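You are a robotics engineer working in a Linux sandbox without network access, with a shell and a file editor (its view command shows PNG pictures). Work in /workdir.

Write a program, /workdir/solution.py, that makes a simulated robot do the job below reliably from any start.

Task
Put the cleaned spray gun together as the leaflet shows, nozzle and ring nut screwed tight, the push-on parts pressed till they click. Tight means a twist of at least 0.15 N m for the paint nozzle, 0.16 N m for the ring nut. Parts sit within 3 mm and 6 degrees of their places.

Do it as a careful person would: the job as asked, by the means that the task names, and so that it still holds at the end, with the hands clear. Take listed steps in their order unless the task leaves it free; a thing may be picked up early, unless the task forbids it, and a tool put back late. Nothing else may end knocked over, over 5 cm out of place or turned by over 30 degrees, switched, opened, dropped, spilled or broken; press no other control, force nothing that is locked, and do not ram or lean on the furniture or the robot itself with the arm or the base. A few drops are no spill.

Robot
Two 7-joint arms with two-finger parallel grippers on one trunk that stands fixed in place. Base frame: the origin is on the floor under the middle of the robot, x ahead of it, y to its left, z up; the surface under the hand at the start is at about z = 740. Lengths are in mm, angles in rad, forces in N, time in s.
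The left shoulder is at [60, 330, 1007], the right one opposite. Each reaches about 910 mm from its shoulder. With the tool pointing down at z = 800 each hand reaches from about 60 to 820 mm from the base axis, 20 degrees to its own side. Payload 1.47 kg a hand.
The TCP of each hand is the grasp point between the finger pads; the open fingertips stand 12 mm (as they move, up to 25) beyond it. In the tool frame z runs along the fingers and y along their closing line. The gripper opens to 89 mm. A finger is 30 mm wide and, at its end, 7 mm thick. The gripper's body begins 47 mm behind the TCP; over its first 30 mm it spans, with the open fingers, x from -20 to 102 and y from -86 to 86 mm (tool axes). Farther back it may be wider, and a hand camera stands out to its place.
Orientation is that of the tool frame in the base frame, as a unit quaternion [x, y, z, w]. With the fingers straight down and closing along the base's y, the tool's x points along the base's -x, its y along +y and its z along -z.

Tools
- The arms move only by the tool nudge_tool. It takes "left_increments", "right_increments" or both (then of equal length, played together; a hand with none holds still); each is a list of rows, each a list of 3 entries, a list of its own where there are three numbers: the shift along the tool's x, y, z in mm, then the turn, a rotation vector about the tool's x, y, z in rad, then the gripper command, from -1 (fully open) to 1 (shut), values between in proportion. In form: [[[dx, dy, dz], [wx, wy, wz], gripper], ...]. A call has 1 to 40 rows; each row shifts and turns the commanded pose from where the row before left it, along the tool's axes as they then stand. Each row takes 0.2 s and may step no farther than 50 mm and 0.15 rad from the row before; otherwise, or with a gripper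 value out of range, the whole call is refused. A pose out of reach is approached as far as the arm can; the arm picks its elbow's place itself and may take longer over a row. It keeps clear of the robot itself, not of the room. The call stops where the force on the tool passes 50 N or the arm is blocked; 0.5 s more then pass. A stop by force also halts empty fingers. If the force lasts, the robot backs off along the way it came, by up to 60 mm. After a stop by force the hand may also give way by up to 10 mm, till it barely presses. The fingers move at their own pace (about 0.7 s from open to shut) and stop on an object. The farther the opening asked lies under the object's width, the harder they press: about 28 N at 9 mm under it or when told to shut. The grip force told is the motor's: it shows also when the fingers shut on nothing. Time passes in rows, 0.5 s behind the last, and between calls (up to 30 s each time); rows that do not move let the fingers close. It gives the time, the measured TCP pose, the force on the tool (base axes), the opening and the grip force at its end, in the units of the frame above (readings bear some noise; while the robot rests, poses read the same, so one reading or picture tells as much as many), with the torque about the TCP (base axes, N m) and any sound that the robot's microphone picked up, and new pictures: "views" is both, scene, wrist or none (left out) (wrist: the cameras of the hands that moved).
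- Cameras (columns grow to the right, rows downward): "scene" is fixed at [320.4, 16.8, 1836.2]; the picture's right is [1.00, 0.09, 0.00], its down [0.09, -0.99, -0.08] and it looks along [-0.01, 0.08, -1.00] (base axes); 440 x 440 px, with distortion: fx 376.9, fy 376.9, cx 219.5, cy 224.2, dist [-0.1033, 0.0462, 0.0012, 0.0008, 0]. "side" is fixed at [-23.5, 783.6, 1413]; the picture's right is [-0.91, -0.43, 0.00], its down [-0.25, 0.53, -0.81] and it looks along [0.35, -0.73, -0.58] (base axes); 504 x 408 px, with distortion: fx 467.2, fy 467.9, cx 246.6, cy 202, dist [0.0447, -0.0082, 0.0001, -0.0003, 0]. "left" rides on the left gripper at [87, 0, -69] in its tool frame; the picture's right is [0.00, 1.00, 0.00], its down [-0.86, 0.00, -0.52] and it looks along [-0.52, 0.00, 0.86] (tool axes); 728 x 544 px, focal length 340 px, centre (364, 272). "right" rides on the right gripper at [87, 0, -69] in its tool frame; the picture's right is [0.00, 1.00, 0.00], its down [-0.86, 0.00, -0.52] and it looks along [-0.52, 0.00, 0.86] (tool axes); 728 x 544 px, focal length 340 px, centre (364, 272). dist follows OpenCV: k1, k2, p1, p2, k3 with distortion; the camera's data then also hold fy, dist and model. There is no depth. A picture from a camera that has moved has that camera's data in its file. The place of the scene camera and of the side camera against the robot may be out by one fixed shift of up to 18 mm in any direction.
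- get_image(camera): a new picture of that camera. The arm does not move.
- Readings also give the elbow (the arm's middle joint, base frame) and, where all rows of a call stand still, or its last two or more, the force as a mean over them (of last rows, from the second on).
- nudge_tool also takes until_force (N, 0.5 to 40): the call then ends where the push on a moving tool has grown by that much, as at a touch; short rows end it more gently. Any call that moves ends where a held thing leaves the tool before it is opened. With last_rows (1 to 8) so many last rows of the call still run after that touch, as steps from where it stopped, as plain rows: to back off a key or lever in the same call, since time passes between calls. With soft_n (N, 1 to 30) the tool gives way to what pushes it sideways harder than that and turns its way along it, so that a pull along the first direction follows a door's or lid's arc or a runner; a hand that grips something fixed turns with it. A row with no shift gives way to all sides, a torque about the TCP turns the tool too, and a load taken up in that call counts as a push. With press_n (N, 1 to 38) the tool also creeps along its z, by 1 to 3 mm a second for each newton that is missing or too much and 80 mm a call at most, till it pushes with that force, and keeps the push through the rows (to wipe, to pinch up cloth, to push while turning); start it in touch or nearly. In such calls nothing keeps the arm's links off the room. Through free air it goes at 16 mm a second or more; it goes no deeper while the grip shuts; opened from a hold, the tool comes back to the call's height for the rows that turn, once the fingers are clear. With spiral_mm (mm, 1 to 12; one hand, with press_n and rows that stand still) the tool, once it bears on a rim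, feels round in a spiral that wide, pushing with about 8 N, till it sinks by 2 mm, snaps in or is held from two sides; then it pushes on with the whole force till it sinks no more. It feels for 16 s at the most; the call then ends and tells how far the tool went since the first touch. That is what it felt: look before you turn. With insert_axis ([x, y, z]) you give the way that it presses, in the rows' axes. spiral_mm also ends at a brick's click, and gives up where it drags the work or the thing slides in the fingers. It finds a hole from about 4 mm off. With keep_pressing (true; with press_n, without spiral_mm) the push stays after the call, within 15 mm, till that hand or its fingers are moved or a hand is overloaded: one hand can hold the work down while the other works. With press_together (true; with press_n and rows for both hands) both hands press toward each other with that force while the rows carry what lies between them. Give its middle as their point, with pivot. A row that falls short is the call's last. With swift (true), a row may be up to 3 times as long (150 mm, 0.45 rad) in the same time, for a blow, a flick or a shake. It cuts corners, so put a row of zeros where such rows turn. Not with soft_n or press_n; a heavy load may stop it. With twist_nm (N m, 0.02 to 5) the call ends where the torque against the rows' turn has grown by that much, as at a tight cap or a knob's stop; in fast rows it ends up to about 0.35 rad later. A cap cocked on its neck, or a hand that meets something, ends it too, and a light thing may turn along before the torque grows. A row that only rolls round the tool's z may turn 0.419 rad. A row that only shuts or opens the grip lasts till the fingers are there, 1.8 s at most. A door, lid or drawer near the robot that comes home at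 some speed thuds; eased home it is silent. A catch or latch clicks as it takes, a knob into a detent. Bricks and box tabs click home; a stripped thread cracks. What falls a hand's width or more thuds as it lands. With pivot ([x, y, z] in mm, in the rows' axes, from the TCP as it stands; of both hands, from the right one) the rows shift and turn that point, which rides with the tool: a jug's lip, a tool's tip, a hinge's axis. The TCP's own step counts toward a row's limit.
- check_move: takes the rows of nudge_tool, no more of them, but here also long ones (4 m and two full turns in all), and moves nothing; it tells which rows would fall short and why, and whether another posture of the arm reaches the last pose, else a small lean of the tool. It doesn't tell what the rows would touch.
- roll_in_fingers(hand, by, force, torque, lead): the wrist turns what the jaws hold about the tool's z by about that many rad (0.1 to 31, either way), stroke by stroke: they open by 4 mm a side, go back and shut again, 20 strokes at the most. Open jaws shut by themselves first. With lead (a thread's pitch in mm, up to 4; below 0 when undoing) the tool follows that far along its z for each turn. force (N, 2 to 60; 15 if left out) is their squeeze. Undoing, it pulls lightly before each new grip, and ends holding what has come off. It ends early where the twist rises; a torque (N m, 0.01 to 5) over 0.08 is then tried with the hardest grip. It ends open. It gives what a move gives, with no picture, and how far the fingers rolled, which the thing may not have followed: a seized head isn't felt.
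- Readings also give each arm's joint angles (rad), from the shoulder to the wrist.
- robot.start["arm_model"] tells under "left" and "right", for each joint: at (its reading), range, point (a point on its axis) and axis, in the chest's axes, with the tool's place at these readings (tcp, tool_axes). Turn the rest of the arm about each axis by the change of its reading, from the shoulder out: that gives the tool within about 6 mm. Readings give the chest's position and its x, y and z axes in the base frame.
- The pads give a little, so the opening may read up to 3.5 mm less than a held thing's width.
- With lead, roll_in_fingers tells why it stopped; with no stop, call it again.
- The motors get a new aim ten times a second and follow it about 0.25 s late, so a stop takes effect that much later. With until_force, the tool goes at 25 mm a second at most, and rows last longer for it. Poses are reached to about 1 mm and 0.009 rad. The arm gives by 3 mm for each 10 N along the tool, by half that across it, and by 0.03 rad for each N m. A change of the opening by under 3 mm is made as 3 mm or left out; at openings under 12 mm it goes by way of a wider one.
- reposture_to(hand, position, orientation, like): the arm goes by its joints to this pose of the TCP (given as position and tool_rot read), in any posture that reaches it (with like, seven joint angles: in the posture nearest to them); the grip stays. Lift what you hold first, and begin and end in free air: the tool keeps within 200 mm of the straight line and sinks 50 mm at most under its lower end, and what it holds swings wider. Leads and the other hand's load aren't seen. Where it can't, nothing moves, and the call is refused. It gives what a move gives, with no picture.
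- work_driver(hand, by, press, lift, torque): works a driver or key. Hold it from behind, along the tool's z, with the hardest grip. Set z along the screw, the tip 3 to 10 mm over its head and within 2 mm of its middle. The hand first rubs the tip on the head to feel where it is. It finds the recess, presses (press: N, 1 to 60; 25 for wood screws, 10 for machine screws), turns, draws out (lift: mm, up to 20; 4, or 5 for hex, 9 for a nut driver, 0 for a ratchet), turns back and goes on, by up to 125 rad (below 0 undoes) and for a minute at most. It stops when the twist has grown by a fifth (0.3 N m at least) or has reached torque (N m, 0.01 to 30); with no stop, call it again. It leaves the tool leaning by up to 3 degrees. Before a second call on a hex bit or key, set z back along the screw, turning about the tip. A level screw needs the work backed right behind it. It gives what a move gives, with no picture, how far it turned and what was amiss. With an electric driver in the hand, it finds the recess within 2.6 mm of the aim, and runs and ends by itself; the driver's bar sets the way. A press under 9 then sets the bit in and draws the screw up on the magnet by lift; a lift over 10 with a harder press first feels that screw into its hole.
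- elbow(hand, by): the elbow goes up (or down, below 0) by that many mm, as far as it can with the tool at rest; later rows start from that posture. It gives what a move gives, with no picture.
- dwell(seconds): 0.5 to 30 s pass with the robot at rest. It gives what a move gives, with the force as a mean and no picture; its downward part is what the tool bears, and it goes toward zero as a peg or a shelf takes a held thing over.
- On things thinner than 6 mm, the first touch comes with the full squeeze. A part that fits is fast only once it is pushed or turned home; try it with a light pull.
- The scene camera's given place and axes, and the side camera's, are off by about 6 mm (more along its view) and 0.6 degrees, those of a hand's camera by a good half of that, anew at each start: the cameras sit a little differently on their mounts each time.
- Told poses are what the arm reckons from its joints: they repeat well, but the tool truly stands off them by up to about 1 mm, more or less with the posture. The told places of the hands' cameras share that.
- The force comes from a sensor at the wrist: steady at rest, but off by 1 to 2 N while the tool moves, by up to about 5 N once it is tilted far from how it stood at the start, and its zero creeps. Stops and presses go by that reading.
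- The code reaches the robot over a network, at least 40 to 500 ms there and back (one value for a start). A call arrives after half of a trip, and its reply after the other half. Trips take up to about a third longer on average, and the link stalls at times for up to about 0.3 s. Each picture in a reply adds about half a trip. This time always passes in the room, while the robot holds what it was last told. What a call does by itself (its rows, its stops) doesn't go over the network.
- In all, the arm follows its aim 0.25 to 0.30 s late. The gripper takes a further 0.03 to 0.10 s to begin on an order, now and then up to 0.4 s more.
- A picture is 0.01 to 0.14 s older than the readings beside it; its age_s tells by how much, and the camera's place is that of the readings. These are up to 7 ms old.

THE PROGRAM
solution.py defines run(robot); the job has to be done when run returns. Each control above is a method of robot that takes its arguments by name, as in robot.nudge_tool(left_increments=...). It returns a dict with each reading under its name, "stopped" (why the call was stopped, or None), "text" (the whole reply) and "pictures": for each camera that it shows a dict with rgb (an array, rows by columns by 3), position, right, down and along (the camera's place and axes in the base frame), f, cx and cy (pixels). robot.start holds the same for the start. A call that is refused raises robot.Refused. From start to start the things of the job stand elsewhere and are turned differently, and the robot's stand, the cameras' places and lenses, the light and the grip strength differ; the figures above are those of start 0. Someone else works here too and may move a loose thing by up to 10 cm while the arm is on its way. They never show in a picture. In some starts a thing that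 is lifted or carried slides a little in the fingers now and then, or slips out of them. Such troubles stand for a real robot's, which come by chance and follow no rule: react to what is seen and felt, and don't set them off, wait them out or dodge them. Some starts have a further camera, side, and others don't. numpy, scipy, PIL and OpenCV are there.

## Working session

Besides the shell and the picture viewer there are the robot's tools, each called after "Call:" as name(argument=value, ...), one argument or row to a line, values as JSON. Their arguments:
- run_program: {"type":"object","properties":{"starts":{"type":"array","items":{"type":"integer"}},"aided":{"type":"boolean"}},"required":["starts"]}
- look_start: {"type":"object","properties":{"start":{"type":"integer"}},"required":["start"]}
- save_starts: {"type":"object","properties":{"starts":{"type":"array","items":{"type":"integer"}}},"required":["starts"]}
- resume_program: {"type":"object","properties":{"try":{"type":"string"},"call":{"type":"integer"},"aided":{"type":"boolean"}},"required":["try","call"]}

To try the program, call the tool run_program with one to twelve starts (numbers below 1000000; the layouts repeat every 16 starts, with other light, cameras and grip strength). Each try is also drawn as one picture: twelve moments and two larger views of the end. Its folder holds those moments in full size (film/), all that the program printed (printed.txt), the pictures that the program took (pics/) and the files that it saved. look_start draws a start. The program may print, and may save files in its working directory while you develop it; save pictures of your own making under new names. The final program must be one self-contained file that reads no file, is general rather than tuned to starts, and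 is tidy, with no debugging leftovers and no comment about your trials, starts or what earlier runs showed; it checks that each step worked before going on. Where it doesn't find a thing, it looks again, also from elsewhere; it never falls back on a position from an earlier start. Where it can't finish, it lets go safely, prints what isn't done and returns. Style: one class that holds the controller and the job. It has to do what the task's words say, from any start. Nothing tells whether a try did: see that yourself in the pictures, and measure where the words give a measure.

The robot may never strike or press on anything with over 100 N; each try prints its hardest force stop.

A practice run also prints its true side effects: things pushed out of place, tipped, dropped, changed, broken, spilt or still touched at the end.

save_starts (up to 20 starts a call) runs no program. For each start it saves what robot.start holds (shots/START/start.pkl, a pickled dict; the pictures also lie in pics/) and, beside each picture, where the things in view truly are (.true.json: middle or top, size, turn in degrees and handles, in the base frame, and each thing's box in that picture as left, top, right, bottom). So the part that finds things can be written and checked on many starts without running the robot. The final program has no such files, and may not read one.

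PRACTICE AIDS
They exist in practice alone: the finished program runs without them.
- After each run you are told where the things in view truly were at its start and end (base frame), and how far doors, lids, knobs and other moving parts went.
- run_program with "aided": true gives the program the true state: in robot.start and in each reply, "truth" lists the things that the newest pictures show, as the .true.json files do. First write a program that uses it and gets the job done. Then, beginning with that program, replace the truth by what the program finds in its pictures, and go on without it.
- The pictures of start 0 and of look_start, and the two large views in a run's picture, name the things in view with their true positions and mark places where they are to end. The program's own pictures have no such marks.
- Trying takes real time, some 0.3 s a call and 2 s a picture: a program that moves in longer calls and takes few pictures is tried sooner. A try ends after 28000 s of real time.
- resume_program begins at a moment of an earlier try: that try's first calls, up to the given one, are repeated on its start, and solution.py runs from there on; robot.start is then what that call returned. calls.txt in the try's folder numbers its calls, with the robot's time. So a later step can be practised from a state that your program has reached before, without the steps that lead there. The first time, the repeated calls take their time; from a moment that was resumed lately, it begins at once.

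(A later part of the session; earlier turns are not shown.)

```bash
cd /workdir && sed -n 140,620p solution.py
```

```text
                       np.tile(normal @ plane, (count, 1)), np.ones(count, bool))


def block_edges(corners, eye, step):
    axes = np.eye(3)
    for i, j, k in ((0, 1, 2), (1, 2, 0), (2, 0, 1)):
        count = int(np.ptp(corners[:, i]) / step)
        for a, b in ((0, 0), (0, 1), (1, 0), (1, 1)):
            points = np.outer(np.linspace(*corners[:, i], count + 2)[1:-1], axes[i])
            points += corners[a, j] * axes[j] + corners[b, k] * axes[k]
            faces = (2 * a - 1) * axes[j], (2 * b - 1) * axes[k]
            yield (points, np.tile(axes[i], (count, 1)), np.tile(faces[0] + faces[1], (count, 1)),
                   ((eye - points) @ faces[0]) * ((eye - points) @ faces[1]) < 0)


def hidden(shape, points, eye):
    """Which of the points the shape hides from the eye."""
    hit = np.zeros(len(points), bool)
    for kind, at, figures in shape:
        start = (points - at[:3, 3]) @ at[:3, :3]
        ray = (eye - points) @ at[:3, :3]
        with np.errstate(all="ignore"):
            t = (bounds(kind, figures)[:, None] - start) / ray
            enter, leave = t.min(0).max(1), t.max(0).min(1)
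            boxed = (leave > np.maximum(enter, 0)) & (enter < 1)
            if kind == "block" or not boxed.any():
                hit |= boxed
                continue
            a, b, c = [(p[:, :2] * q[:, :2]).sum(1) for p, q in ((ray, ray), (ray, start), (start, start))]
            for (r0, z0), (r1, z1) in zip(figures, np.roll(figures, -1, 0)):
                if z0 == z1:
                    t = (z0 - start[:, 2]) / ray[:, 2]
                    radius = np.sqrt(a * t * t + 2 * b * t + c)
                    hit |= (t > 0) & (t < 1) & ((radius - r0) * (radius - r1) < 0)
                elif r0 or r1:
                    slope = (r1 - r0) / (z1 - z0)
                    u, v = r0 + slope * (start[:, 2] - z0), slope * ray[:, 2]
                    root = np.sqrt((b - u * v) ** 2 - (a - v * v) * (c - u * u))
                    for t in (u * v - b + np.array([-root, root])) / (a - v * v):
                        z = start[:, 2] + t * ray[:, 2]
                        hit |= (t > 0) & (t < 1) & ((z - z0) * (z - z1) < 0)
    return hit


def edges(shape, eye, step):
    """The shape's edges as seen from the eye: points, tangents and whether they are contours."""
    found = []
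    for kind, at, figures in shape:
        local_eye = (eye - at[:3, 3]) @ at[:3, :3]
        for points, tangents, outward, contour in (turned_edges if kind == "turned" else block_edges)(
                figures, local_eye, step):
            found.append((apply(at, points), tangents @ at[:3, :3].T, outward @ at[:3, :3].T, contour))
    points, tangents, outward, contour = map(np.concatenate, zip(*found))
    seen = ~hidden(shape, points + 0.1 * outward, eye)
    return points[seen], tangents[seen], contour[seen]


def bounds(kind, figures):
    if kind == "block":
        return figures
    radius = figures[:, 0].max()
    return np.array([[-radius, -radius, figures[:, 1].min()], [radius, radius, figures[:, 1].max()]])


def packed(shape):
    """A shape as arrays for quick distances: axes, middles, half sizes, roundness and half extents."""
    limits = np.array([bounds(kind, figures) for kind, _, figures in shape])
    poses = np.array([at for _, at, _ in shape])
    axes, halves = poses[:, :3, :3], (limits[:, 1] - limits[:, 0]) / 2
    return (axes, np.einsum("nij,nj->ni", axes, limits.mean(1)) + poses[:, :3, 3], halves,
            [kind == "turned" for kind, _, _ in shape], np.einsum("nij,nj->ni", abs(axes), halves))


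def distances(solids, points, limit):
    """How near each point comes to packed solids, up to a limit; turned ones count as full cylinders."""
    axes, middles, halves, rounded, extents = solids
    points = np.ascontiguousarray(points.T)
    low, high = points.min(1) - limit, points.max(1) + limit
    nearest = np.full(points.shape[1], float(limit))
    for i in np.flatnonzero(((middles + extents > low) & (middles - extents < high)).all(1)):
        gaps = abs(axes[i].T @ (points - middles[i][:, None]))
        if rounded[i]:
            gaps[1] = np.sqrt(gaps[0] ** 2 + gaps[1] ** 2)
        gaps = (gaps - halves[i][:, None])[int(rounded[i]):]
        nearest = np.minimum(nearest, np.sqrt((np.maximum(gaps, 0) ** 2).sum(0)) + np.minimum(gaps.max(0), 0))
    return nearest


def hull(shape, margin=0.0):
    """The shape, grown by a margin, with each turned solid as a stack of full cylinders."""
    solids = []
    for kind, at, figures in shape:
        if kind == "block":
            solids.append(block(figures[0] - margin, figures[1] + margin, at))
        else:
            solids += [rod(max(r0, r1) + margin, z0 - margin, z1 + margin, at)
                       for (r0, z0), (r1, z1) in zip(figures, figures[1:]) if z1 > z0]
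    return solids


def surface(shape, step):
    """Points all over the shape's outside."""
    found = []
    for kind, at, figures in shape:
        low, high = bounds(kind, figures)
        axes = [np.linspace(a, b, int(np.ceil((b - a) / step)) + 1) for a, b in zip(low, high)]
        points = np.stack(np.meshgrid(*axes), -1).reshape(-1, 3)
        points = points[((points == low) | (points == high)).any(1)]
        if kind == "turned":
            points[:, :2] *= (high[0] / np.maximum(norm(points[:, :2], axis=1), high[0]))[:, None]
        found.append(apply(at, points))
    return np.vstack(found)


# ---------------------------------------------------------------- the hand

def fingertip(width):
    """How far the fingertips stand beyond the TCP; they swing on links of 55 mm."""
    return np.sqrt(55.0 ** 2 - (width / 2 - 8.9) ** 2) - 30.0


def fingers(width, margin=0.0):
    """Pads, their backs and the links, in the tool frame."""
    tip, pad = fingertip(width), width / 2
    blocks = [((-15, pad, tip - 46), (15, pad + 8, tip)), ((-13, pad, tip - 46), (13, pad + 15, tip - 9)),
              ((-16, pad - 6, -50), (16, pad + 24, tip - 40)), ((-8, pad, -80), (8, 0.75 * pad + 56, tip - 58))]
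    return [block(np.subtract(low, margin), np.add(high, margin), frame(turn=(0, 0, side)))
            for low, high in blocks for side in (0, np.pi)]


MOUNT = frame((86.75, 0, -69.45), (0, -0.5435, 0)) @ frame(turn=(0, 0, np.pi / 2))
HAND = [block((-23, -54, -75), (38, 54, -47)), block((-38, -52, -175), (40, 52, -75)),
        block((-58, -18, -124), (-30, 18, -79)), block((40, -6, -128), (90, 6, -92)),
        block((-14, -14, -28), (14, 14, 0), frame((87, 0, -69), (0, -0.543, 0))),
        rod(58, -250, -165), rod(125, -300, -195)]


@lru_cache(None)
def hand_points(width):
    """Points on the fingers, their links, the gripper's body and the wrist, each with a margin for its coarseness."""
    return ((surface(fingers(width)[:4], 6), 0), (surface(fingers(width)[4:], 8), 1),
            (surface(HAND[:5], 11), 2), (surface(HAND[5:], 30), 5))


def clearance(solids, tools, width, limit=8.0):
    """How near the hand comes to packed solids at any of the poses, up to a limit."""
    for tool in tools:
        for points, margin in hand_points(round(width)):
            limit = min(limit, distances(solids, apply(tool, points), limit + margin).min() - margin)
            if limit < 0:
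                return limit
    return limit


def fingertip_edges(width):
    """Points along the edges of the finger ends, dense enough for the smallest posts."""
    tip = fingertip(width)
    rim = [(x, tip) for x in np.linspace(-15, 15, 16)] + [(x, tip - z) for x in (-15, 15) for z in range(2, 16, 2)]
    return np.array([(x, side * (width / 2 + y), z) for x, z in rim for y in (0, 4, 8) for side in (-1, 1)])


# ---------------------------------------------------------------- the gun, its bench and its parts
# Gun frame: on the table under the barrel, z up the barrel, y from the grip to the filter housing.

TABLE_HEIGHT = 740.0
CUP_AXIS = frame((0, 0, 100), (np.pi / 2, 0, 0))
GUN = [
    turned((0, 24), (20.6, 24), (20.6, 125), (11, 125), (11, 134.4), (10.4, 135), (7.6, 135), (7.6, 106), (0, 106)),
    turned((0, 47), (17, 47), (17, 75), (14.6, 75), (14.6, 84.2), (13.1, 84.2), (13.1, 48), (0, 48),
           at=frame((0, 60, 0))),
    turned((0, 52.5), (11.9, 52.5), (11.9, 69.8), (4, 69.8), (4, 78.8), (3.1, 79.7), (0, 79.7), at=frame((-56, 0, 0))),
    turned((0, 18), (11, 18), (11, 61.8), (29, 61.8), (32, 65), (32, 71.9), (19.9, 71.9), (19.9, 84), (6.5, 84),
           (5.3, 82.8), (5.3, 70), (0, 70), at=CUP_AXIS),
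] + [rod(3.4, 15, 15.5, frame((x, y, 0))) for x in (-33, 33) for y in (-138, 88)]
GUN_REST = [block((-45, -150, 0), (45, 100, 15)), block((-50, -8, 50), (-19, 8, 68)),
            block((-10, 19, 36), (10, 46, 51)), block((-14, -135, 22), (14, -19, 62)),
            block((-9, -95, 62), (9, -19, 72)), block((-7, -154, 35), (7, -135, 49))]
MATS = [block((-185, 115, 0), (120, 320, 6)), block((-180, -335, 0), (95, -205, 6))]
HOLDERS = [block((-165, 190, 0), (-135, 220, 33)), rod(4, 0, 24, frame((-150, 140, 0))),
           rod(13.5, 0, 15, frame((-150, 280, 0))), block((13, -286.3, 0), (83, -268.3, 26))] + [
    block((x + left, y - half, 0), (x + right, y + half, top - sunk))
    for x, places, inner, half, top in ((-60, (-235, -305), 5.8, 4, 23), (-144, (-263, -280), 11.4, 2, 24.5))
    for y in places for left, right, sunk in ((-inner - 4, -inner, 0), (-inner, inner, inner), (inner, inner + 4, 0))]
SCREWS = [rod(6, 0, 7, frame((x, y, 0))) for xs, ys in (((-177, 112), (123, 312)), ((-172, 87), (-327, -213)))
          for x in xs for y in ys]
NEIGHBOURS = [block((-180, 455, 0), (85, 545, 8)), block((-3, 462, 0), (73, 538, 75)),
              block((-96, 469, 0), (-34, 531, 37)), block((-164, 481, 0), (-126, 519, 31)),
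              block((-190, 595, 0), (90, 900, 20)), block((-190, 685, 0), (90, 900, 200)),
              block((0, 490, 0), (100, 950, 330), frame((140, 0, 0), (0, radians(30), 0))),
              block((200, 490, 0), (350, 950, 100))]
TABLE = [block((-230, -400, -50), (450, 950, 0))]
LEAFLET = [block((0, -210, 0), (3, 210, 302), frame((0, 0, 2), (0, radians(30), 0)))]
LEAFLET_ROOM = [block((-4, -215, 0), (60, 215, 306), frame(turn=(0, radians(30), 0))),
                block((-5, -215, 0), (198, 215, 3))]


class Part(NamedTuple):
    """A part stands on z = 0 of its own frame, with the end that goes on first at the bottom."""
    shape: list
    seat: np.ndarray    # its pose in the gun frame
    lead: float         # how far over the seat it is clear of the gun,
    guided: float       # and how far over it it may be let go
    width: float        # the diameter that is gripped,
    zone: tuple         # and the heights between which it has it
    ledge: tuple        # the height that the fingers must stay over, and how far to each side of the axis
    short: float = 0.0  # how far over the seat the fingers meet the gun


PARTS = {
    "fan knob": Part(
        [turned((4.3, 0), (11.9, 0), (11.9, 14.3), (9.6, 16.8), (0, 16.8), (0, 11), (4.3, 11))],
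        frame((-56, 0, 70)), lead=10, guided=6, width=23.7, zone=(1, 14), ledge=(2, 4)),
    "air filter": Part(
        [turned((0, 0.3), (11.8, 0.3), (11.8, 3), (11.8, 38.4), (11.8, 41.2), (0, 41.2))],
        frame((0, 60, 50)), lead=35, guided=20, width=23.6, zone=(1, 41), ledge=(29, 10), short=6.5),
    "filter cover": Part(
        [turned((15.3, 0), (18.95, 0), (18.95, 18.65), (17, 20.7), (0, 20.7), (0, 18), (15.3, 18))],
        frame((0, 60, 76)), lead=16, guided=5.5, width=37.9, zone=(1, 18), ledge=(3, 4)),
    "valve spring": Part(
        [turned((4.7, 0), (6.05, 0), (6.05, 35.6), (4.7, 35.6))],
        frame((0, 0, 105)), lead=30, guided=18, width=12.6, zone=(0, 36), ledge=(24, 10), short=7.5),
    "valve stem": Part(
        [turned((0, 0), (2.5, 0), (3.45, 1), (3.45, 24.2), (6.5, 24.2), (6.5, 32.7), (2.4, 32.7), (2.4, 49), (0, 51))],
        frame((0, 0, 117)), lead=24, guided=15, width=12.8, zone=(24, 33), ledge=(24, 2)),
    "nozzle seal": Part(
        [turned((11.55, 0.9), (12.25, 0.2), (15.25, 0.2), (15.95, 0.9), (15.95, 3.05), (15.25, 3.75), (12.25, 3.75),
                (11.55, 3.05))],
        frame((0, 0, 125)), lead=10, guided=7, width=31, zone=(0.5, 3.5), ledge=(-3, 14), short=3),
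    "paint nozzle": Part(
        [turned((11.7, 0), (14.9, 0), (14.9, 13.8), (11.3, 20.3), (10.6, 24.3), (5, 30.3), (5, 40.3), (2.9, 42.2),
                (0, 42.2), (0, 9), (11.7, 9))],
        frame((0, 0, 129)), lead=40, guided=5.8, width=29.4, zone=(0.5, 13.5), ledge=(-5, 14), short=3),
    "air baffle": Part(
        [turned((16.9, 0), (20.35, 0), (20.35, 11.8), (16.9, 11.8))],
        frame((0, 0, 125)), lead=46, guided=10, width=40.9, zone=(0.5, 11.5), ledge=(1.5, 5)),
    "air cap": Part(
        [turned((16, 0), (20.4, 0), (20.4, 3.9), (17.6, 3.9), (17.6, 29.9), (6, 29.9), (6, 26), (16, 26)),
         block((9.4, -3.75, 29.9), (16.2, 3.75, 41.4)), block((-16.2, -3.75, 29.9), (-9.4, 3.75, 41.4))],
        frame((0, 0, 137), (0, 0, np.pi / 2)), lead=34, guided=5, width=35.3, zone=(5, 29), ledge=(10, 11)),
    "ring nut": Part(
        [turned((22, 0), (26.65, 0), (26.65, 28.5), (18.35, 28.5), (18.35, 25), (22, 25))],
        frame((0, 0, 116.5)), lead=63, guided=9, width=53.4, zone=(1, 25), ledge=(6, 4), short=6),
    "cup gasket": Part(
        [turned((20.8, 0.4), (28.95, 0.4), (28.95, 4.6), (20.8, 4.6))],
        CUP_AXIS @ frame((0, 0, 72)), lead=12, guided=9.2, width=4.2, zone=(0.5, 4.5), ledge=(-4.5, 14), short=7.5),
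    "suction tube": Part(
        [turned((3, 0.4), (5.05, 0.4), (5.05, 13.1), (5.05, 16.8), (5.05, 99.6), (3, 99.6))],
        CUP_AXIS @ frame((0, 0, 72)), lead=12, guided=6, width=10.1, zone=(28, 58), ledge=(25, 30)),
    "tube strainer": Part(
        [turned((6.5, 0), (9.5, 0), (10.5, 1), (10.5, 12.5), (10.5, 24.1), (6.5, 28.1), (0, 28.1), (0, 12), (5.5, 12),
                (5.5, 1))],
        CUP_AXIS @ frame((0, 0, 160)), lead=12, guided=6, width=21, zone=(1, 24), ledge=(-20, 4)),
}
SEAL, CAP, GASKET, TUBE, STRAINER = "nozzle seal", "air cap", "cup gasket", "suction tube", "tube strainer"
# The opening with which the fingers bear on each part that is pressed home.
PUSH_ON = {"fan knob": 0, "filter cover": 0, SEAL: 24.5, GASKET: 46, "suction tube": 0, "tube strainer": 0}
PITCH = {"paint nozzle": 1.0, "ring nut": 2.0}
TIGHT = 0.22        # N m, with a margin over the 0.15 and 0.16 that are asked for
SQUASHED = 16.5     # the seal's width in a firm grip
PINCH = frame((0, 2.5, fingertip(4.2) + 25), (np.pi / 2, 0, 0))    # the gasket, held by its two faces
WALL = frame((-4, 24.7, 1.8), (np.pi, 0, 0))    # where the fingers' corners take it when it lies flat
SLACK = ("air filter", "valve spring", "valve stem")      # these have play in their seats
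ENDS_ALIKE = ("air filter", "valve spring", SEAL, "air baffle", GASKET)
COLLAR = [turned((6.5, 0), (9.5, 0), (10.5, 1), (10.5, 12.5), (5.5, 12.5), (5.5, 1))]    # the strainer's coloured end
MESH = [turned((0, 12.5), (10.5, 12.5), (10.5, 24.1), (6.5, 28.1), (0, 28.1))]
DARK_BAND = {"suction tube": 15.0, "tube strainer": 6.0}    # its height; it tells the part's two ends apart
IN_HOLDER = {"nozzle seal": frame((-150, 280, 15)), "cup gasket": frame((48, -274.8, 35), (np.pi / 2, 0, 0)),
             "suction tube": frame((-60, -220, 22.5), (np.pi / 2, 0, 0)),
             "tube strainer": frame((-144, -260, 24), (np.pi / 2, 0, 0))}
# Ranges of hue, saturation, brightness against the table's, and contrast to the surroundings.
GREY = (-60, 300), (0, 0.35), (0, 9), (0.25, 9)
PALE = (-60, 300), (0, 0.35), (0.45, 9), (0, 9)
BRASS = (27, 58), (0.66, 1), (0.25, 9), (0, 9)
TINTS = {
    "fan knob": ((7, 29), (0.62, 1), (0.5, 9), (0, 9)),
    "filter cover": ((172, 198), (0.28, 1), (0.1, 9), (0, 9)),
    "nozzle seal": ((-12, 8), (0.58, 1), (0.3, 9), (0, 9)),
    "air baffle": ((210, 236), (0.42, 1), (0.1, 9), (0, 9)),
    "ring nut": ((-60, 300), (0, 0.4), (0, 0.55), (0, 9)),
    "cup gasket": ((100, 145), (0.4, 1), (0.1, 9), (0, 9)),
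    "tube strainer": ((242, 280), (0.22, 1), (0.15, 9), (0, 9)),
    "paint nozzle": BRASS, "air cap": BRASS,
    "air filter": GREY, "valve spring": GREY, "valve stem": GREY, "suction tube": GREY,
}


def length_of(name):
    return max(bounds(kind, figures)[1, 2] for kind, _, figures in PARTS[name].shape)


def radius_of(name):
    return norm(skin(name)[:, :2], axis=1).max()


def leeway_of(name):
    """How far over its seat a part may stand before it is made fast."""
    if name in PITCH:
        return PARTS[name].guided - 1
    return PARTS[name].guided + 3 * (name == GASKET) if name in PUSH_ON else 2.5


def middle_of(name, pose):
    return apply(pose, length_of(name) / 2 * UP)


def is_seated(name, pose, leeway):
    """Whether a pose in the frame of the seat is on it, or no more than the leeway over it."""
    x, y, height = middle_of(name, pose) - length_of(name) / 2 * UP
    tilt = np.degrees(angle_between(pose[:3, 2], UP))
    yaw = np.degrees(wrap(np.arctan2(pose[1, 0], pose[0, 0]), np.pi))
    allowed = 16 if name in (SEAL, GASKET) and leeway > 3 else 8 if name in SLACK else 5
    return -2.5 < height < leeway and np.hypot(x, y) < 2.5 and tilt < allowed and (name != CAP or abs(yaw) < 4.5)


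def reversed_pose(name, pose):
    return pose @ frame(length_of(name) * UP, (np.pi, 0, 0))


@lru_cache(None)
def skin(name):
    """Points all over a part."""
    found = []
    for solid in PARTS[name].shape:
        if solid[0] == "block":
            found.append(surface([solid], 4))
            continue
        for corner, following in zip(solid[2], np.roll(solid[2], -1, 0)):
            rings = np.linspace(corner, following, int(norm(following - corner) / 4) + 1, endpoint=False)
            found += [r * circle(48) + z * UP for r, z in rings if r > 0]
    return np.vstack(found)


def lowered(name, pose, floor):
    """A part's pose, let down onto a packed floor."""
    for _ in range(3):
        pose = shifted(pose, -distances(floor, apply(pose, skin(name)), 30).min() * UP)
    return pose


def overhang(name, pose, floor):
    """How far a part's middle is beyond all its points of contact with a packed floor, and which way."""
    points = apply(pose, skin(name))
    gaps = distances(floor, points, 30)
    ways = circle(24)
    reach = ((points - middle_of(name, pose))[gaps < gaps.min() + 1.0] @ ways.T).max(0)
    return -reach.min(), ways[reach.argmin()]


def rests(name, pose, floor):
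    return overhang(name, pose, floor)[0] < 1 + 0.22 * length_of(name) * (abs(pose[2, 2]) < 0.7)


def tipped(name, pose, floor):
    """The pose that a part comes to by tipping over the edge that it stands on."""
    way = overhang(name, pose, floor)[1]
    for _ in range(14):
        middle = middle_of(name, pose)
        pose = lowered(name, frame(middle, 0.05 * np.cross(UP, way)) @ shifted(pose, -middle), floor)
        points = apply(pose, skin(name))
        if (distances(floor, points[(points - middle) @ way > 4.5], 2) < 0.5).any():
            break
    return pose


# ---------------------------------------------------------------- pictures
# A view is a dict: the picture, the camera's pose, and what may hide things in it.

def told_pose(picture):
    axes = np.array([picture["right"], picture["down"], picture["along"]]).T
    return frame(picture["position"], Rotation.from_matrix(axes).as_rotvec())


def make_view(picture, offset, mount, correction, width):
    rgb = np.asarray(picture["rgb"], np.float32)
    soft = cv2.GaussianBlur(rgb, (0, 0), 1.0)
    gx, gy = cv2.Sobel(soft, -1, 1, 0) / 8, cv2.Sobel(soft, -1, 0, 1) / 8
    power = (gx * gx + gy * gy).sum(2)
    floor = 0.1 + 2 * np.sqrt(np.percentile(power, 25)) + 0.02 * norm(cv2.GaussianBlur(rgb, (0, 0), 2), axis=2)
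    lines = np.dstack([(gx * gx - gy * gy).sum(2), 2 * (gx * gy).sum(2)]) / (np.sqrt(power) + floor)[..., None] ** 2
    told = shifted(told_pose(picture), offset)
    tool = told @ inv(mount)
    return dict(rgb=cv2.GaussianBlur(rgb, (0, 0), 0.6), lines=np.float32(lines), floor=np.float32(floor),
                told=told, pose=told @ correction, tool=tool, fingers=placed(fingers(width, 0.7), tool),
                f=picture["f"], centre=np.array([picture["cx"], picture["cy"]]) - 0.5)


def project(view, points):
    """Pixels and depths of points."""
    local = (points - view["pose"][:3, 3]) @ view["pose"][:3, :3]
    return local[..., :2] / np.maximum(local[..., 2:], 1.0) * view["f"] + view["centre"], local[..., 2]


def sample(image, pixels):
    flat = pixels.reshape(-1, pixels.shape[-2], 2).astype(np.float32)
    values = cv2.remap(image, flat[..., 0], flat[..., 1], cv2.INTER_LINEAR, borderMode=cv2.BORDER_CONSTANT)
    return values.reshape(pixels.shape[:-1] + image.shape[2:])


def in_sight(view, points, cover=(), border=5):
    pixels, depth = project(view, points)
    size = np.array(view["rgb"].shape[1::-1])
    inside = (pixels > border).all(1) & (pixels < size - border).all(1) & (depth > 20)
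    inside[inside] = ~hidden(view["fingers"] + list(cover), points[inside], view["pose"][:3, 3])
    return inside


def outline(view, shape, cover=(), spacing=2.5):
    """The visible edges of a placed shape: points, pixels, normals in the picture and weights."""
    eye = view["pose"][:3, 3]
    points, tangents, contour = edges(shape, eye, spacing * norm(shape[0][1][:3, 3] - eye) / view["f"])
    keep = in_sight(view, points, cover)
    points, tangents, contour = points[keep], tangents[keep], contour[keep]
    pixels, depth = project(view, points)
    along = (project(view, points + 0.1 * tangents)[0] - pixels) * (10 * depth / view["f"])[:, None]
    length = np.maximum(norm(along, axis=1), 1e-9)
    normals = np.stack([along[:, 1], -along[:, 0]], 1) / length[:, None]
    return points, pixels, normals, np.minimum(length, 1) * np.where(contour, 1.0, 0.4)


def agreement(view, pixels, normals, weights):
    """How well the picture's edges run along the given ones, from -1 to 1."""
    wanted = np.stack([normals[:, 0] ** 2 - normals[:, 1] ** 2, 2 * normals[:, 0] * normals[:, 1]], 1)
    return (sample(view["lines"], pixels) * wanted).sum(-1) @ weights / (weights.sum() + 2)


def best_shift(view, pixels, normals, weights, reach):
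    """The shift of an outline, in pixels, that suits the picture best, and the agreement there."""
    steps = np.arange(-reach, reach + 1, 1.0 if reach < 12 else 1.5)
    shifts = np.stack(np.meshgrid(steps, steps), -1).reshape(-1, 2)
    scores = agreement(view, pixels + shifts[:, None], normals, weights)
    return shifts[scores.argmax()], scores.max()


def nearest_edges(view, pixels, normals, reach):
    """For each outline pixel, the offset of the picture's edge along its normal and how clear that edge is."""
    offsets = np.arange(-reach - 1, reach + 1.01, 0.25)
    across = pixels[:, None] + offsets[:, None] * normals[:, None]
    along = normals[:, None, ::-1] * (1, -1)
    colours = sum(sample(view["rgb"], across + k * along) for k in (-1, 0, 1)) / 3
    slope = norm(colours[:, 6:] - colours[:, :-6], axis=2)
    before, here, after, offsets = slope[:, :-2], slope[:, 1:-1], slope[:, 2:], offsets[4:-4]
    merit = ((here > before) & (here >= after)) * np.sqrt(here) * np.exp(-0.5 * (offsets / (0.6 * reach)) ** 2)
    best = np.arange(len(pixels)), merit.argmax(1)
    bend = np.minimum(before[best] - 2 * here[best] + after[best], -1e-6)
    offset = offsets[best[1]] + 0.25 * np.clip(0.5 * (before[best] - after[best]) / bend, -1, 1)
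    return offset, np.clip(here[best] / sample(view["floor"], pixels) / 5 - 0.25, 0, 1) * (merit[best] > 0)


def fit(shape, pose, views, leeway, cover=(), reaches=(4, 3, 2, 1.5, 1.5), axes=np.eye(3), expected=None):
    """Move a shape's pose till its edges lie on those in the views.

    leeway: how far, along and about the axes, the pose may plausibly lie from the expected one (mm, rad).
    """
    expected = pose if expected is None else expected
    middle = np.mean([apply(at, bounds(kind, figures).mean(0)) for kind, at, figures in shape[:1]], 0)
    stiffness = 1 / np.array(leeway, float) ** 2
    for reach in reaches:
        centre = apply(pose, middle)
        rows, misses, weights = [], [], []
        for view in views:
            points, pixels, normals, weight = outline(view, placed(shape, pose), cover)
            if len(points) < 8:
                continue
            offset, clearness = nearest_edges(view, pixels, normals, reach)
            camera = view["pose"][:3, :3]
            depth = project(view, points)[1][:, None]
            pull = (view["f"] * normals @ camera[:, :2].T
                    - np.outer(((pixels - view["centre"]) * normals).sum(1), camera[:, 2])) / depth
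            rows.append(np.hstack([pull @ axes, np.cross(points - centre, pull) @ axes]))
            misses.append(offset)
            weights.append(weight * clearness)
        if not rows:
            break
        rows, misses, weights = np.vstack(rows), np.concatenate(misses), np.concatenate(weights)
        gone = np.concatenate([(centre - apply(expected, middle)) @ axes, turn_of(pose @ inv(expected)) @ axes])
        change = np.zeros(6)
        for _ in range(5):
            trust = weights / (1 + ((misses - rows @ change) / (0.3 * reach)) ** 2) / (0.5 + 0.5 * reach)
            change = np.linalg.solve(rows.T @ (rows * trust[:, None]) + np.diag(stiffness),
                                     rows.T @ (trust * misses) - stiffness * gone)
        pose = frame(centre + axes @ change[:3], axes @ change[3:]) @ shifted(pose, -centre)
```

```bash
cd /workdir && sed -n 620,1130p solution.py
```

```text
        pose = frame(centre + axes @ change[:3], axes @ change[3:]) @ shifted(pose, -centre)
    return pose


def support(shape, pose, views, cover=()):
    """The agreement of a placed shape with the views, and how much outline that rests on."""
    total = amount = 0.0
    for view in views:
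        _, pixels, normals, weights = outline(view, placed(shape, pose), cover)
        if len(pixels):
            total += agreement(view, pixels, normals, weights) * weights.sum()
            amount += weights.sum()
    return total / max(amount, 1e-9), amount


def slide(shape, pose, view, reach, plane=UP, cover=()):
    """Slide a shape, square to a direction, to where its outline suits the view best."""
    points, pixels, normals, weights = outline(view, placed(shape, pose), cover, 4.0)
    if len(points) < 6:
        return pose, -1.0
    shift, score = best_shift(view, pixels, normals, weights, reach)
    centre, eye = points.mean(0), view["pose"][:3, 3]
    ray = view["pose"][:3, :3] @ np.append((project(view, centre)[0] + shift - view["centre"]) / view["f"], 1)
    return shifted(pose, eye + ray * ((centre - eye) @ plane) / (ray @ plane) - centre), score


def stand_on_table(shape, guesses, view):
    """The pose on the table, near one of the guesses, that suits a view from above best, and its support."""
    fits = []
    for pose, _ in sorted((slide(shape, guess, view, 30) for guess in guesses), key=lambda item: -item[1])[:4]:
        pose = slide(shape, pose, view, 8)[0]
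        pose = fit(shape, pose, [view], (20, 20, 3, 0.01, 0.01, 0.3), reaches=(6, 6, 4, 3, 2))
        fits.append((pose, support(shape, pose, [view])[0]))
    return max(fits, key=lambda item: item[1], default=(None, 0.0))


def sweep(shape, pose, views, reach, cover=()):
    """Slide a shape along the table to where its outline suits all the views best."""
    steps = np.arange(-reach, reach + 0.1, 1.25)
    offsets = np.stack(np.meshgrid(steps, steps, 0), -1).reshape(-1, 3)
    total, amount = np.zeros(len(offsets)), 1e-9
    for view in views:
        points, pixels, normals, weights = outline(view, placed(shape, pose), cover, 4.0)
        if len(points):
            shifts = project(view, points.mean(0) + offsets)[0] - project(view, points.mean(0))[0]
            total += agreement(view, pixels + shifts[:, None], normals, weights) * weights.sum()
            amount += weights.sum()
    return shifted(pose, offsets[total.argmax()]), total.max() / amount


def onto_level(view, pixels, height):
    """Where the rays through the pixels meet a level plane."""
    rays = np.concatenate([(pixels - view["centre"]) / view["f"], np.ones(np.shape(pixels)[:-1] + (1,))], -1)
    rays, eye = rays @ view["pose"][:3, :3].T, view["pose"][:3, 3]
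    return eye + rays * (height - eye[2]) / np.minimum(rays[..., 2:], -1e-3)


def tints(view, grey):
    """The picture as hue, saturation, brightness and contrast, against the table's grey."""
    hue, saturation, brightness = cv2.split(cv2.cvtColor(view["rgb"] / grey, cv2.COLOR_RGB2HSV))
    pale = brightness * (saturation < 0.25)
    detail = cv2.morphologyEx(brightness, cv2.MORPH_TOPHAT, np.ones((15, 15))) * (pale > 0.6)
    contrast = cv2.dilate(np.maximum(detail, pale - 1.1), np.ones((3, 3)))
    return np.dstack([(hue + 60) % 360 - 60, saturation, brightness, contrast])


def tinted(view, tint, pixels):
    """Which of the pixels have a colour."""
    low, high = np.transpose(tint)
    columns, rows = np.clip(np.round(pixels).astype(int), 0, np.array(view["rgb"].shape[1::-1]) - 1).T
    values = view["tints"][rows, columns]
    return ((values >= low) & (values <= high)).all(1)


def overlap(name, pose, views, cover):
    """How well a part's silhouette coincides with the patch of its colour, from 0 to 1."""
    shape, both, either = placed(COLLAR if name == STRAINER else PARTS[name].shape, pose), 0, 1
    for view in views:
        corners, eye = project(view, apply(pose, skin(name)))[0], view["pose"][:3, 3]
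        spans = [np.linspace(low - 8, high + 8, 30) for low, high in zip(corners.min(0), corners.max(0))]
        pixels = np.stack(np.meshgrid(*spans), -1).reshape(-1, 2)
        pixels = pixels[in_sight(view, onto_level(view, pixels, middle_of(name, pose)[2]), cover)]
        behind = onto_level(view, pixels, TABLE_HEIGHT - 5)
        inside, coloured = hidden(shape, behind, eye), tinted(view, TINTS[name], pixels)
        if name == STRAINER and (eye - middle_of(name, pose)) @ pose[:3, 2] > 0:
            inside &= ~hidden(placed(MESH, pose), behind, eye)
        both, either = both + (inside & coloured).sum(), either + (inside | coloured).sum()
    return both / either


def colour_share(name, pose, views, cover):
    """How much of a part that is in sight has its colour, from 0 to 1."""
    points, tint = apply(pose, skin(name))[::3], PALE if TINTS[name] is GREY else TINTS[name]
    found = [tinted(view, tint, project(view, points[in_sight(view, points, cover)])[0]) for view in views]
    return sum(map(np.sum, found)) / (sum(map(len, found)) + 1)


def askew(name, seat, views):
    """The poses, tilted over its seat, that put most of a part on its colour."""
    middle = frame(length_of(name) / 2 * UP)
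    points, found = skin(name)[::len(skin(name)) // 70], []
    for tilt, slope in product(radians(np.arange(7, 64, 7)), circle(24)):
        pose = seat @ middle @ frame(turn=tilt * np.cross(UP, slope)) @ inv(middle)
        offsets = [aside * slope + up * UP for aside in (-4, -2, 0, 2, 4, 6) for up in range(2, 32, 2)] @ seat[:3, :3].T
        moved = (apply(pose, points) + offsets[:, None]).reshape(-1, 3)
        hits = sum(tinted(view, TINTS[name], project(view, moved)[0]) for view in views)
        shares = hits.reshape(len(offsets), -1).mean(1)
        found.append((shares.max(), shifted(pose, offsets[shares.argmax()])))
    return [pose for _, pose in sorted(found, key=lambda item: -item[0])[:5]]


def horns_found(pose, views):
    """The air cap's pose, turned about its axis to where the views show its horns."""
    return max(spun(pose, 10)[:18], key=lambda turned_pose: support(PARTS[CAP].shape[1:], turned_pose, views)[0])


def right_way_round(name, pose, last, views):
    """The pose, reversed if the part's dark band is at the other end.

    A part whose ends look alike is taken to be upright, to lie much as it last did, or to have toppled over.
    """
    poses = pose, reversed_pose(name, pose)
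    if name in ENDS_ALIKE:
        away = (middle_of(name, pose) - middle_of(name, last)) * (1, 1, 0)
        return poses[int(pose[:3, 2] @ (3 * UP + 2 * last[:3, 2] + away / (norm(away) + 10)) < 0)]
    if name not in DARK_BAND:
        return pose
    bands = np.array([apply(way, DARK_BAND[name] * UP) for way in poses])
    shade = np.zeros(2)
    for view in views:
        if in_sight(view, bands).all():
            sight = view["pose"][:3, 3] - bands
            sight -= np.outer(sight @ pose[:3, 2], pose[:3, 2])
            facing = bands + sight / norm(sight, axis=1)[:, None] * PARTS[name].width / 2
            shade += sample(view["rgb"], project(view, facing)[0])[:, 1]
    return poses[shade.argmin()]


def teal_spots(view):
    """The places on the table under the two largest patches of the gun's colour."""
    red, green, blue = view["rgb"].transpose(2, 0, 1)
    teal = ((green > 1.4 * red + 8) & (blue > 1.3 * red + 8) & (green > 0.75 * blue)).astype(np.uint8)
    _, _, stats, centres = cv2.connectedComponentsWithStats(cv2.dilate(teal, np.ones((5, 5), np.uint8)))
    largest = 1 + np.argsort(-stats[1:, cv2.CC_STAT_AREA])[:2]
    return onto_level(view, centres[largest], TABLE_HEIGHT + 70) - 70 * UP


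def peaks(shares, blur, span, least):
    """Flat indices of the highest peaks in an array that reach a share of the very highest."""
    shares = gaussian_filter(shares, blur, mode="mirror")
    found = np.flatnonzero((shares == maximum_filter(shares, span)) & (shares > max(0.004, least * shares.max())))
    return found[np.argsort(-shares.ravel()[found])[:8]]


def hand_eye(sightings, gun):
    """The camera's correction and the gun's pose that best explain (told camera, gun as seen) pairs."""
    middle = frame((0, 0, 110))

    def misses(x):
        errors = [inv(gun @ frame(x[6:9], x[9:]) @ middle) @ told @ frame(x[:3], x[3:6]) @ seen @ middle
                  for told, seen in sightings]
        return np.concatenate([np.append(error[:3, 3], 120 * turn_of(error)) for error in errors]
                              + [0.05 * x[:3], 20 * x[3:6]])

    x = least_squares(misses, np.zeros(12), loss="soft_l1", f_scale=0.3, x_scale=([1] * 3 + [0.01] * 3) * 2).x
    found = gun @ frame(x[6:9], x[9:]) @ middle
    return frame(x[:3], x[3:6]), frame(found[:3, 3], turn_of(found) * UP) @ inv(middle)


# ---------------------------------------------------------------- ways for a part to lie and to be held

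@lru_cache(None)
def attitudes(name):
    """Poses about its middle in which a part may lie: on either end, propped up, or on its side."""
    ends = [0] if name in ENDS_ALIKE else [0, np.pi]
    turns = [frame(turn=tilt) @ frame(turn=(end, 0, 0)) for end in ends
             for tilt in ((0, 0, 0), (0.3, 0, 0), (-0.3, 0, 0), (0, 0.3, 0), (0, -0.3, 0))]
    if radius_of(name) > length_of(name):
        turns += [frame(turn=tilt * way) for tilt in (0.7, 1.1) for way in circle(12)]
    step = 7.5 if name == TUBE else 15
    dips = {"paint nozzle": (0, 0.45), "valve stem": (-0.15, 0.2)}.get(name, (0,))
    turns += [frame(turn=yaw * UP) @ frame(turn=(np.pi / 2 + dip, 0, 0))
              for yaw in radians(np.arange(0, 180 * len(ends), step)) for dip in dips]
    return [turn @ frame(-length_of(name) / 2 * UP) for turn in turns]


@lru_cache(None)
def holds(name, slant):
    """Poses of a part in the tool frame, its axis slanted towards the camera, firmest first.

    Gives the poses, their firmness (1 is full), and whether each serves to set the part down and to put it on.
    """
    if name == GASKET:    # by its faces, with the camera to either side, or slantwise by its wall
        by_faces = slant in (0, 180)
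        pose = (frame(turn=radians(slant) * UP) @ PINCH if by_faces
                else frame((-15, 0, fingertip(8)), (0, -radians(slant), 0)) @ inv(WALL))
        return pose[None], np.ones(1), np.array([[True, by_faces]])
    part = PARTS[name]
    sin, cos = np.sin(radians(slant)), np.cos(radians(slant))
    middle = np.mean(part.zone)
    along = np.linspace(*part.zone, 25) - middle
    length = part.zone[1] - part.zone[0]
    across, depth = [grid.reshape(-1, 1) for grid in np.meshgrid(np.arange(-18.0, 19), np.arange(-12, 16.1, 0.5))]
    inside = np.clip(np.minimum(15 - abs(across + along * sin), depth + along * cos - 0.5), 0, 3) / 3
    firmness = np.minimum(inside.mean(1) * length / min(length, 9), 1)
    offside = abs(((across + along * sin) * inside).sum(1)) / np.maximum(inside.sum(1), 1e-9)
    merit = firmness + 0.1 * inside.mean(1) - 0.002 * offside - 0.0005 * depth[:, 0]
    x, z = np.array([(x, 0) for x in range(-15, 16)] + [(x, z) for x in (-15, 15) for z in range(1, 60)]).T
    heights, sideways = middle + (x - across) * sin + (z - depth) * cos, (x - across) * cos - (z - depth) * sin
    over = ((heights >= part.ledge[0]) | (abs(sideways) > part.ledge[1])).all(1)
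    serves = np.stack([(heights > 1.2).all(1) | (abs(slant) > 60 or name == SEAL), over], 1)
    order = [i for i in np.argsort(-merit) if firmness[i] > 0.2]
    poses = np.tile(frame(turn=(0, -radians(slant), 0)) @ frame((0, 0, middle), (np.pi, 0, 0)), (len(order), 1, 1))
    poses[:, 0, 3] += across[order, 0]
    poses[:, 2, 3] += fingertip(part.width) - depth[order, 0]
    return poses, firmness[order], serves[order]


def firmest_hold(name, pose, slant, floor, direct):
    """Which of the holds is the firmest that keeps the fingers off the floor and, if direct, off the gun."""
    part = PARTS[name]
    poses, _, serves = holds(name, slant)
    allowed = np.flatnonzero(serves[:, int(direct)])
    tips = np.vstack([fingertip_edges(part.width), fingertip_edges(part.width + 10)])
    tools = pose @ inv(poses[allowed])
    while len(allowed):
        gaps = distances(floor, apply(tools[0], tips), 2)
        if gaps.min() > 1.2:
            return allowed[0]
        still = distances(floor, apply(tools[0], tips[gaps.argmin()]) + tools[:, :3, 3] - tools[0, :3, 3], 2) > 1.2
        still[0] = False
        allowed, tools = allowed[still], tools[still]
    return None


def spun(pose, step=15):
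    """The pose turned about its own axis in steps, beginning with its y level."""
    level = np.cross(UP, pose[:3, 2]) if abs(pose[2, 2]) < 0.995 else np.array([0.0, 1.0, 0.0])
    first = np.arctan2(-level @ pose[:3, 0], level @ pose[:3, 1])
    return [pose @ frame(turn=(0, 0, first + spin)) for spin in radians(np.arange(0, 360, step))]


def lean_of(tool):
    return np.degrees(angle_between(tool[:3, 2], -UP))


def overreach(hand, points):
    """How far points lie on the other hand's side."""
    return points[..., 1] * (-1 if hand == "left" else 1)


def crowding(room):
    """The cost of passing this near to things."""
    return max(8 - room, 0) ** 2 / 6 if room > 1 else np.inf


def cheapest(options, true_cost):
    """Yield (cost, option) in order of true cost, which is worked out late and is never under the guessed one."""
    queue = [(guess, index, False, option) for index, (guess, option) in enumerate(options)]
    heapq.heapify(queue)
    while queue:
        cost, index, known, option = heapq.heappop(queue)
        if known:
            yield cost, option
            continue
        extra, option = true_cost(option)
        if extra < np.inf:
            heapq.heappush(queue, (cost + extra, index, True, option))


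class Hold(NamedTuple):
    """A part in the fingers; poses are in the tool frame."""
    name: str
    pose: np.ndarray
    seen: np.ndarray    # as a picture alone gives it, less surely along the line of sight
    score: float        # how well that picture agreed


class Setback(Exception):
    """A step didn't work out."""


class Assembler:
    """Drives both arms and puts the spray gun together."""

    def __init__(self, robot):
        self.robot = robot
        self.reading = dict(robot.start)
        self.arm_model = robot.start["arm_model"]
        self.bias = {hand: np.zeros(3) for hand in HANDS}
        self.aim = {hand: self.tool(hand) for hand in HANDS}
        self.opening = {hand: OPEN for hand in HANDS}
        self.camera = {hand: MOUNT for hand in HANDS}
        self.correction = {hand: np.eye(4) for hand in HANDS}
        self.offset = {hand: np.zeros(3) for hand in HANDS}
        self.grey = {hand: np.float32([128, 128, 128]) for hand in HANDS}
        self.parked = set()
        self.hand = "left"      # the hand at work
        self.hold = None
        self.tries = 0          # how often the part may yet be offered to the gun in this hold
        self.clicked = self.laid_down = False
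        self.gun = None
        self.leaflet = []
        self.loose = {}         # poses of the parts on the bench
        self.strayed = {}       # where the missing ones were last known
        self.doubted = []       # the parts that have seemed moved of late
        self.misses = []        # and the places at which the fingers have missed them
        self.failed = []        # hands and their poses that haven't worked for this part
        self.vain_searches = 0
        self.fitted = {}        # poses of the parts on the gun
        self.done = []

    # ------------------------------------------------------------ readings

    def call(self, name, **arguments):
        """Call a control of the robot, keep its readings and listen for a click."""
        try:
            reply = getattr(self.robot, name)(**arguments)
        except self.robot.Refused as refusal:
            raise Setback(f"{name} was refused: {refusal}") from refusal
        self.reading.update(reply)
        self.clicked |= any(sound in str(reply.get("heard")) for sound in ("snap", "click"))
        return reply

    def tool(self, hand):
        turn = Rotation.from_quat(self.reading[hand + "_tool_rot"]).as_rotvec()
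        return frame(self.reading[hand + "_position"] + self.bias[hand], turn)

    def width(self, hand):
        return self.reading[hand + "_grip_width"]

    def force(self, hand):
        return np.array(self.reading[hand + "_contact_force"])

    def look(self, hand):
        """A view from the hand's camera, whose pose also gives the best reading of the tool's."""
        picture = self.call("get_image", camera=hand)["pictures"][hand]
        view = make_view(picture, self.offset[hand], self.camera[hand], self.correction[hand], self.width(hand))
        view["tints"] = tints(view, self.grey[hand])
        self.aim[hand] = view["tool"]
        self.bias[hand] = view["tool"][:3, 3] - self.reading[hand + "_position"]
        return view

    # ------------------------------------------------------------ motion

    def wrist(self, hand, tool):
        """Where the wrist is, from the shoulder."""
        return apply(tool, (0, 0, -247)) - self.arm_model[hand]["point"][0] - self.reading["chest position"]

    def bearing(self, hand, tool):
        x, y, _ = self.wrist(hand, tool)
        return np.arctan2(y, x)

    def grip_command(self, hand):
        return float(np.clip(1 - 2 * self.opening[hand] / OPEN, -1, 1))

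    def path(self, hand, waypoints, step, turn_step):
        """Poses through the waypoints, turning the way round that keeps the wrist off its stop."""
        wrist = np.sign(self.arm_model[hand]["axis"][6][2]) * self.reading[hand + "_joint angles"][6]
        poses = [self.aim[hand]]
        for goal in waypoints:
            start = poses[-1]
            (lean0, azimuth0), (lean1, azimuth1) = lean_and_azimuth(start), lean_and_azimuth(goal)
            swept = wrap(self.bearing(hand, goal) - self.bearing(hand, start))
            turn = wrap(azimuth1 - azimuth0)
            if abs(turn) > 0.3:
                turn = wrap(wrist + turn - swept) - wrist + swept
            wrist += turn - swept
            shift = goal[:3, 3] - start[:3, 3]
            count = int(np.ceil(max(norm(shift) / step, (abs(turn) + norm(lean1 - lean0)) / turn_step, 0.5)))
            poses += [frame(start[:3, 3] + t * shift, lean0 + t * (lean1 - lean0))
                      @ pointing_down((0, 0, 0), azimuth0 + t * turn) for t in np.arange(1, count + 1) / count]
            if count > 2 and goal is not waypoints[-1]:
                poses.append(goal)
        return poses

    def rows(self, hand, poses):
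        changes = [inv(a) @ b for a, b in zip(poses, poses[1:])]
        return [[change[:3, 3].tolist(), turn_of(change).tolist(), self.grip_command(hand)] for change in changes]

    def reachable(self, hand, waypoints):
        rows = self.rows(hand, self.path(hand, waypoints, 150.0, 0.5))
        try:
            return "every row is in reach" in self.robot.check_move(**{hand + "_increments": rows})["text"]
        except self.robot.Refused:
            return False

    def move(self, hand, waypoints, step=45.0, **options):
        """Go through the waypoints; tells whether the hand got to the last."""
        self.parked.discard(hand)
        for _ in range(3):
            rows = self.rows(hand, self.path(hand, waypoints, step, 0.14))
            for first in range(0, len(rows), 40):
                reply = self.call("nudge_tool", **{hand + "_increments": rows[first:first + 40]}, **options)
                if reply["stopped"]:
                    break
            if self.hold or "left the tool" not in str(reply["stopped"]):
                break
            self.aim[hand] = self.tool(hand)
        goal, tool = waypoints[-1], self.tool(hand)
        miss = inv(goal) @ tool
        arrived = not reply["stopped"] and norm(miss[:3, 3]) < 6 and norm(turn_of(miss)) < 0.04
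        self.aim[hand] = goal if arrived else tool
        return arrived

    def shift(self, hand, by):
        """One step of the commanded pose, which the hand needn't follow; tells whether it ran to its end."""
        poses = self.aim[hand], shifted(self.aim[hand], by)
        stopped = self.call("nudge_tool", **{hand + "_increments": self.rows(hand, poses)})["stopped"]
        self.aim[hand] = self.tool(hand) if stopped else poses[1]
        return not stopped or not self.hold and "left the tool" in stopped

    def grip(self, hand, width):
        self.opening[hand] = width
        self.call("nudge_tool", **{hand + "_increments": self.rows(hand, [np.eye(4)] * 2)})
        return self.width(hand)

    def reposture(self, hand, position, lean=0.0):
        """Go to a pose high over the table; by the joints if there is a way, for a raised elbow and a free wrist."""
        goal = pointing_down(position, 0.0, lean)
        sense = np.sign(self.arm_model[hand]["axis"][0][2])
        like = [sense * self.bearing(hand, goal), -0.7, 0.0, 2.4, 0.0, 1.2, 0.0]
        for _ in range(2):
            with suppress(Setback):
                self.call("reposture_to", hand=hand, position=list(map(float, position)), like=like,
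                          orientation=Rotation.from_matrix(goal[:3, :3]).as_quat().tolist())
                break
            self.move(hand, [goal])
        self.aim[hand] = self.tool(hand)
        self.parked.discard(hand)

    def park(self, hand):
        if hand not in self.parked:
            self.move(hand, [raised(self.aim[hand], 1070)])
            self.reposture(hand, (380, 420 if hand == "left" else -400, 1090))
            self.parked.add(hand)

    # ------------------------------------------------------------ the gun

    def find_gun(self, view):
        guesses = [frame(spot, yaw * UP) @ frame((0, y, 0)) for spot in teal_spots(view)
                   for yaw in radians([0, -15, 15, -30, 30]) for y in (-50, 0, 50)]
        return stand_on_table(GUN + GUN_REST, guesses, view)

    def find_leaflet(self, view):
        """Find the leaflet that stands behind the gun, to keep clear of it."""
        guesses = [self.gun @ frame((x, y, 0), yaw * UP) for x in (120, 180, 240) for y in range(-150, 101, 50)
                   for yaw in radians(np.arange(-24, 25, 4))]
        pose, score = stand_on_table(LEAFLET, guesses, view)
        self.leaflet = placed(LEAFLET_ROOM, pose) if score > 0.3 else []

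    def calibrate(self, hand):
        """Look at the gun from round about, to learn where it stands and how the camera sits on its mount."""
        sightings, forward = [], []
        ahead = self.bearing(hand, pointing_down(self.gun[:3, 3], 0))
        goals = [pointing_down(self.gun[:3, 3] + (0, y, 215), 0, LOOKING) for y in (-110, 110)]
        goals += [pointing_down(self.gun[:3, 3] + 195 * UP, ahead + azimuth, lean) @ frame((40 * lean, 0, 0)) for
                  azimuth, lean in radians([(0, 0), (60, 25), (120, 0), (120, 25), (-60, 25), (-120, 0), (-120, 25)])]
        for goal in goals:
            self.move(hand, [goal])
            view = self.look(hand)
            forward.append(self.bias[hand][2] / view["told"][2, 2])
            pose = slide(GUN, self.gun, view, 24, cover=placed(GUN_REST, self.gun))[0]
            pose = fit(GUN, pose, [view], (10, 10, 10, 0.03, 0.03, 0.03), placed(GUN_REST, pose),
                       (6, 4, 3, 2, 1.5, 1.5))
            if support(GUN, pose, [view], placed(GUN_REST, pose))[0] > 0.35:
                sightings.append((view["told"], inv(view["pose"]) @ pose))
        if len(sightings) < 4:
            raise Setback("the gun isn't seen clearly")
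        self.camera[hand] = MOUNT @ frame(np.median(forward) * UP)
        self.correction[hand], gun = hand_eye(sightings, self.gun)
        return gun

    # ------------------------------------------------------------ finding the parts

    def cover(self, without=None):
        """What may hide a part."""
        shape = placed(GUN + GUN_REST[1:] + HOLDERS, self.gun)
        for name, pose in {**self.loose, **self.fitted}.items():
            if name != without:
                shape += placed(PARTS[name].shape, pose)
        return shape

    def in_holder(self, name, pose):
        if name not in IN_HOLDER:
            return False
        home = self.gun @ IN_HOLDER[name]
        return norm(middle_of(name, home) - middle_of(name, pose)) < 8 and abs(pose[:3, 2] @ home[:3, 2]) > 0.97

    def over_its_seat(self, name, pose):
        x, y, height = apply(inv(self.gun @ PARTS[name].seat), middle_of(name, pose))
        return np.hypot(x, y) < 15 and height > -5

    def ground(self):
        """What parts rest on, packed; the gun's base is drawn in a little, as they also lie against its sides."""
        return packed(placed(TABLE + MATS + HOLDERS + [block((-43, -148, 0), (43, 98, 15))], self.gun))

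    def resting_poses(self, name, pose):
        """Yield poses near one in which a part may rest, each with the tilt that it leaves open."""
        middle, axis, floor = middle_of(name, pose), pose[:3, 2], self.ground()

        def set_along(direction):
            return frame(middle, swing(axis, direction * np.sign(axis @ direction))) @ shifted(pose, -middle)

        if self.in_holder(name, pose):
            home = self.gun @ IN_HOLDER[name]
            level = shifted(set_along(home[:3, 2]), (middle_of(name, home) - middle) * UP)
            yield level, 0.03 if name == GASKET else 0.005
            return
        for way, tilt in [(set_along(UP), 0.001)] * int(abs(axis[2]) > 0.8) + [(pose, 0.1)]:
            resting = lowered(name, way, floor)
```

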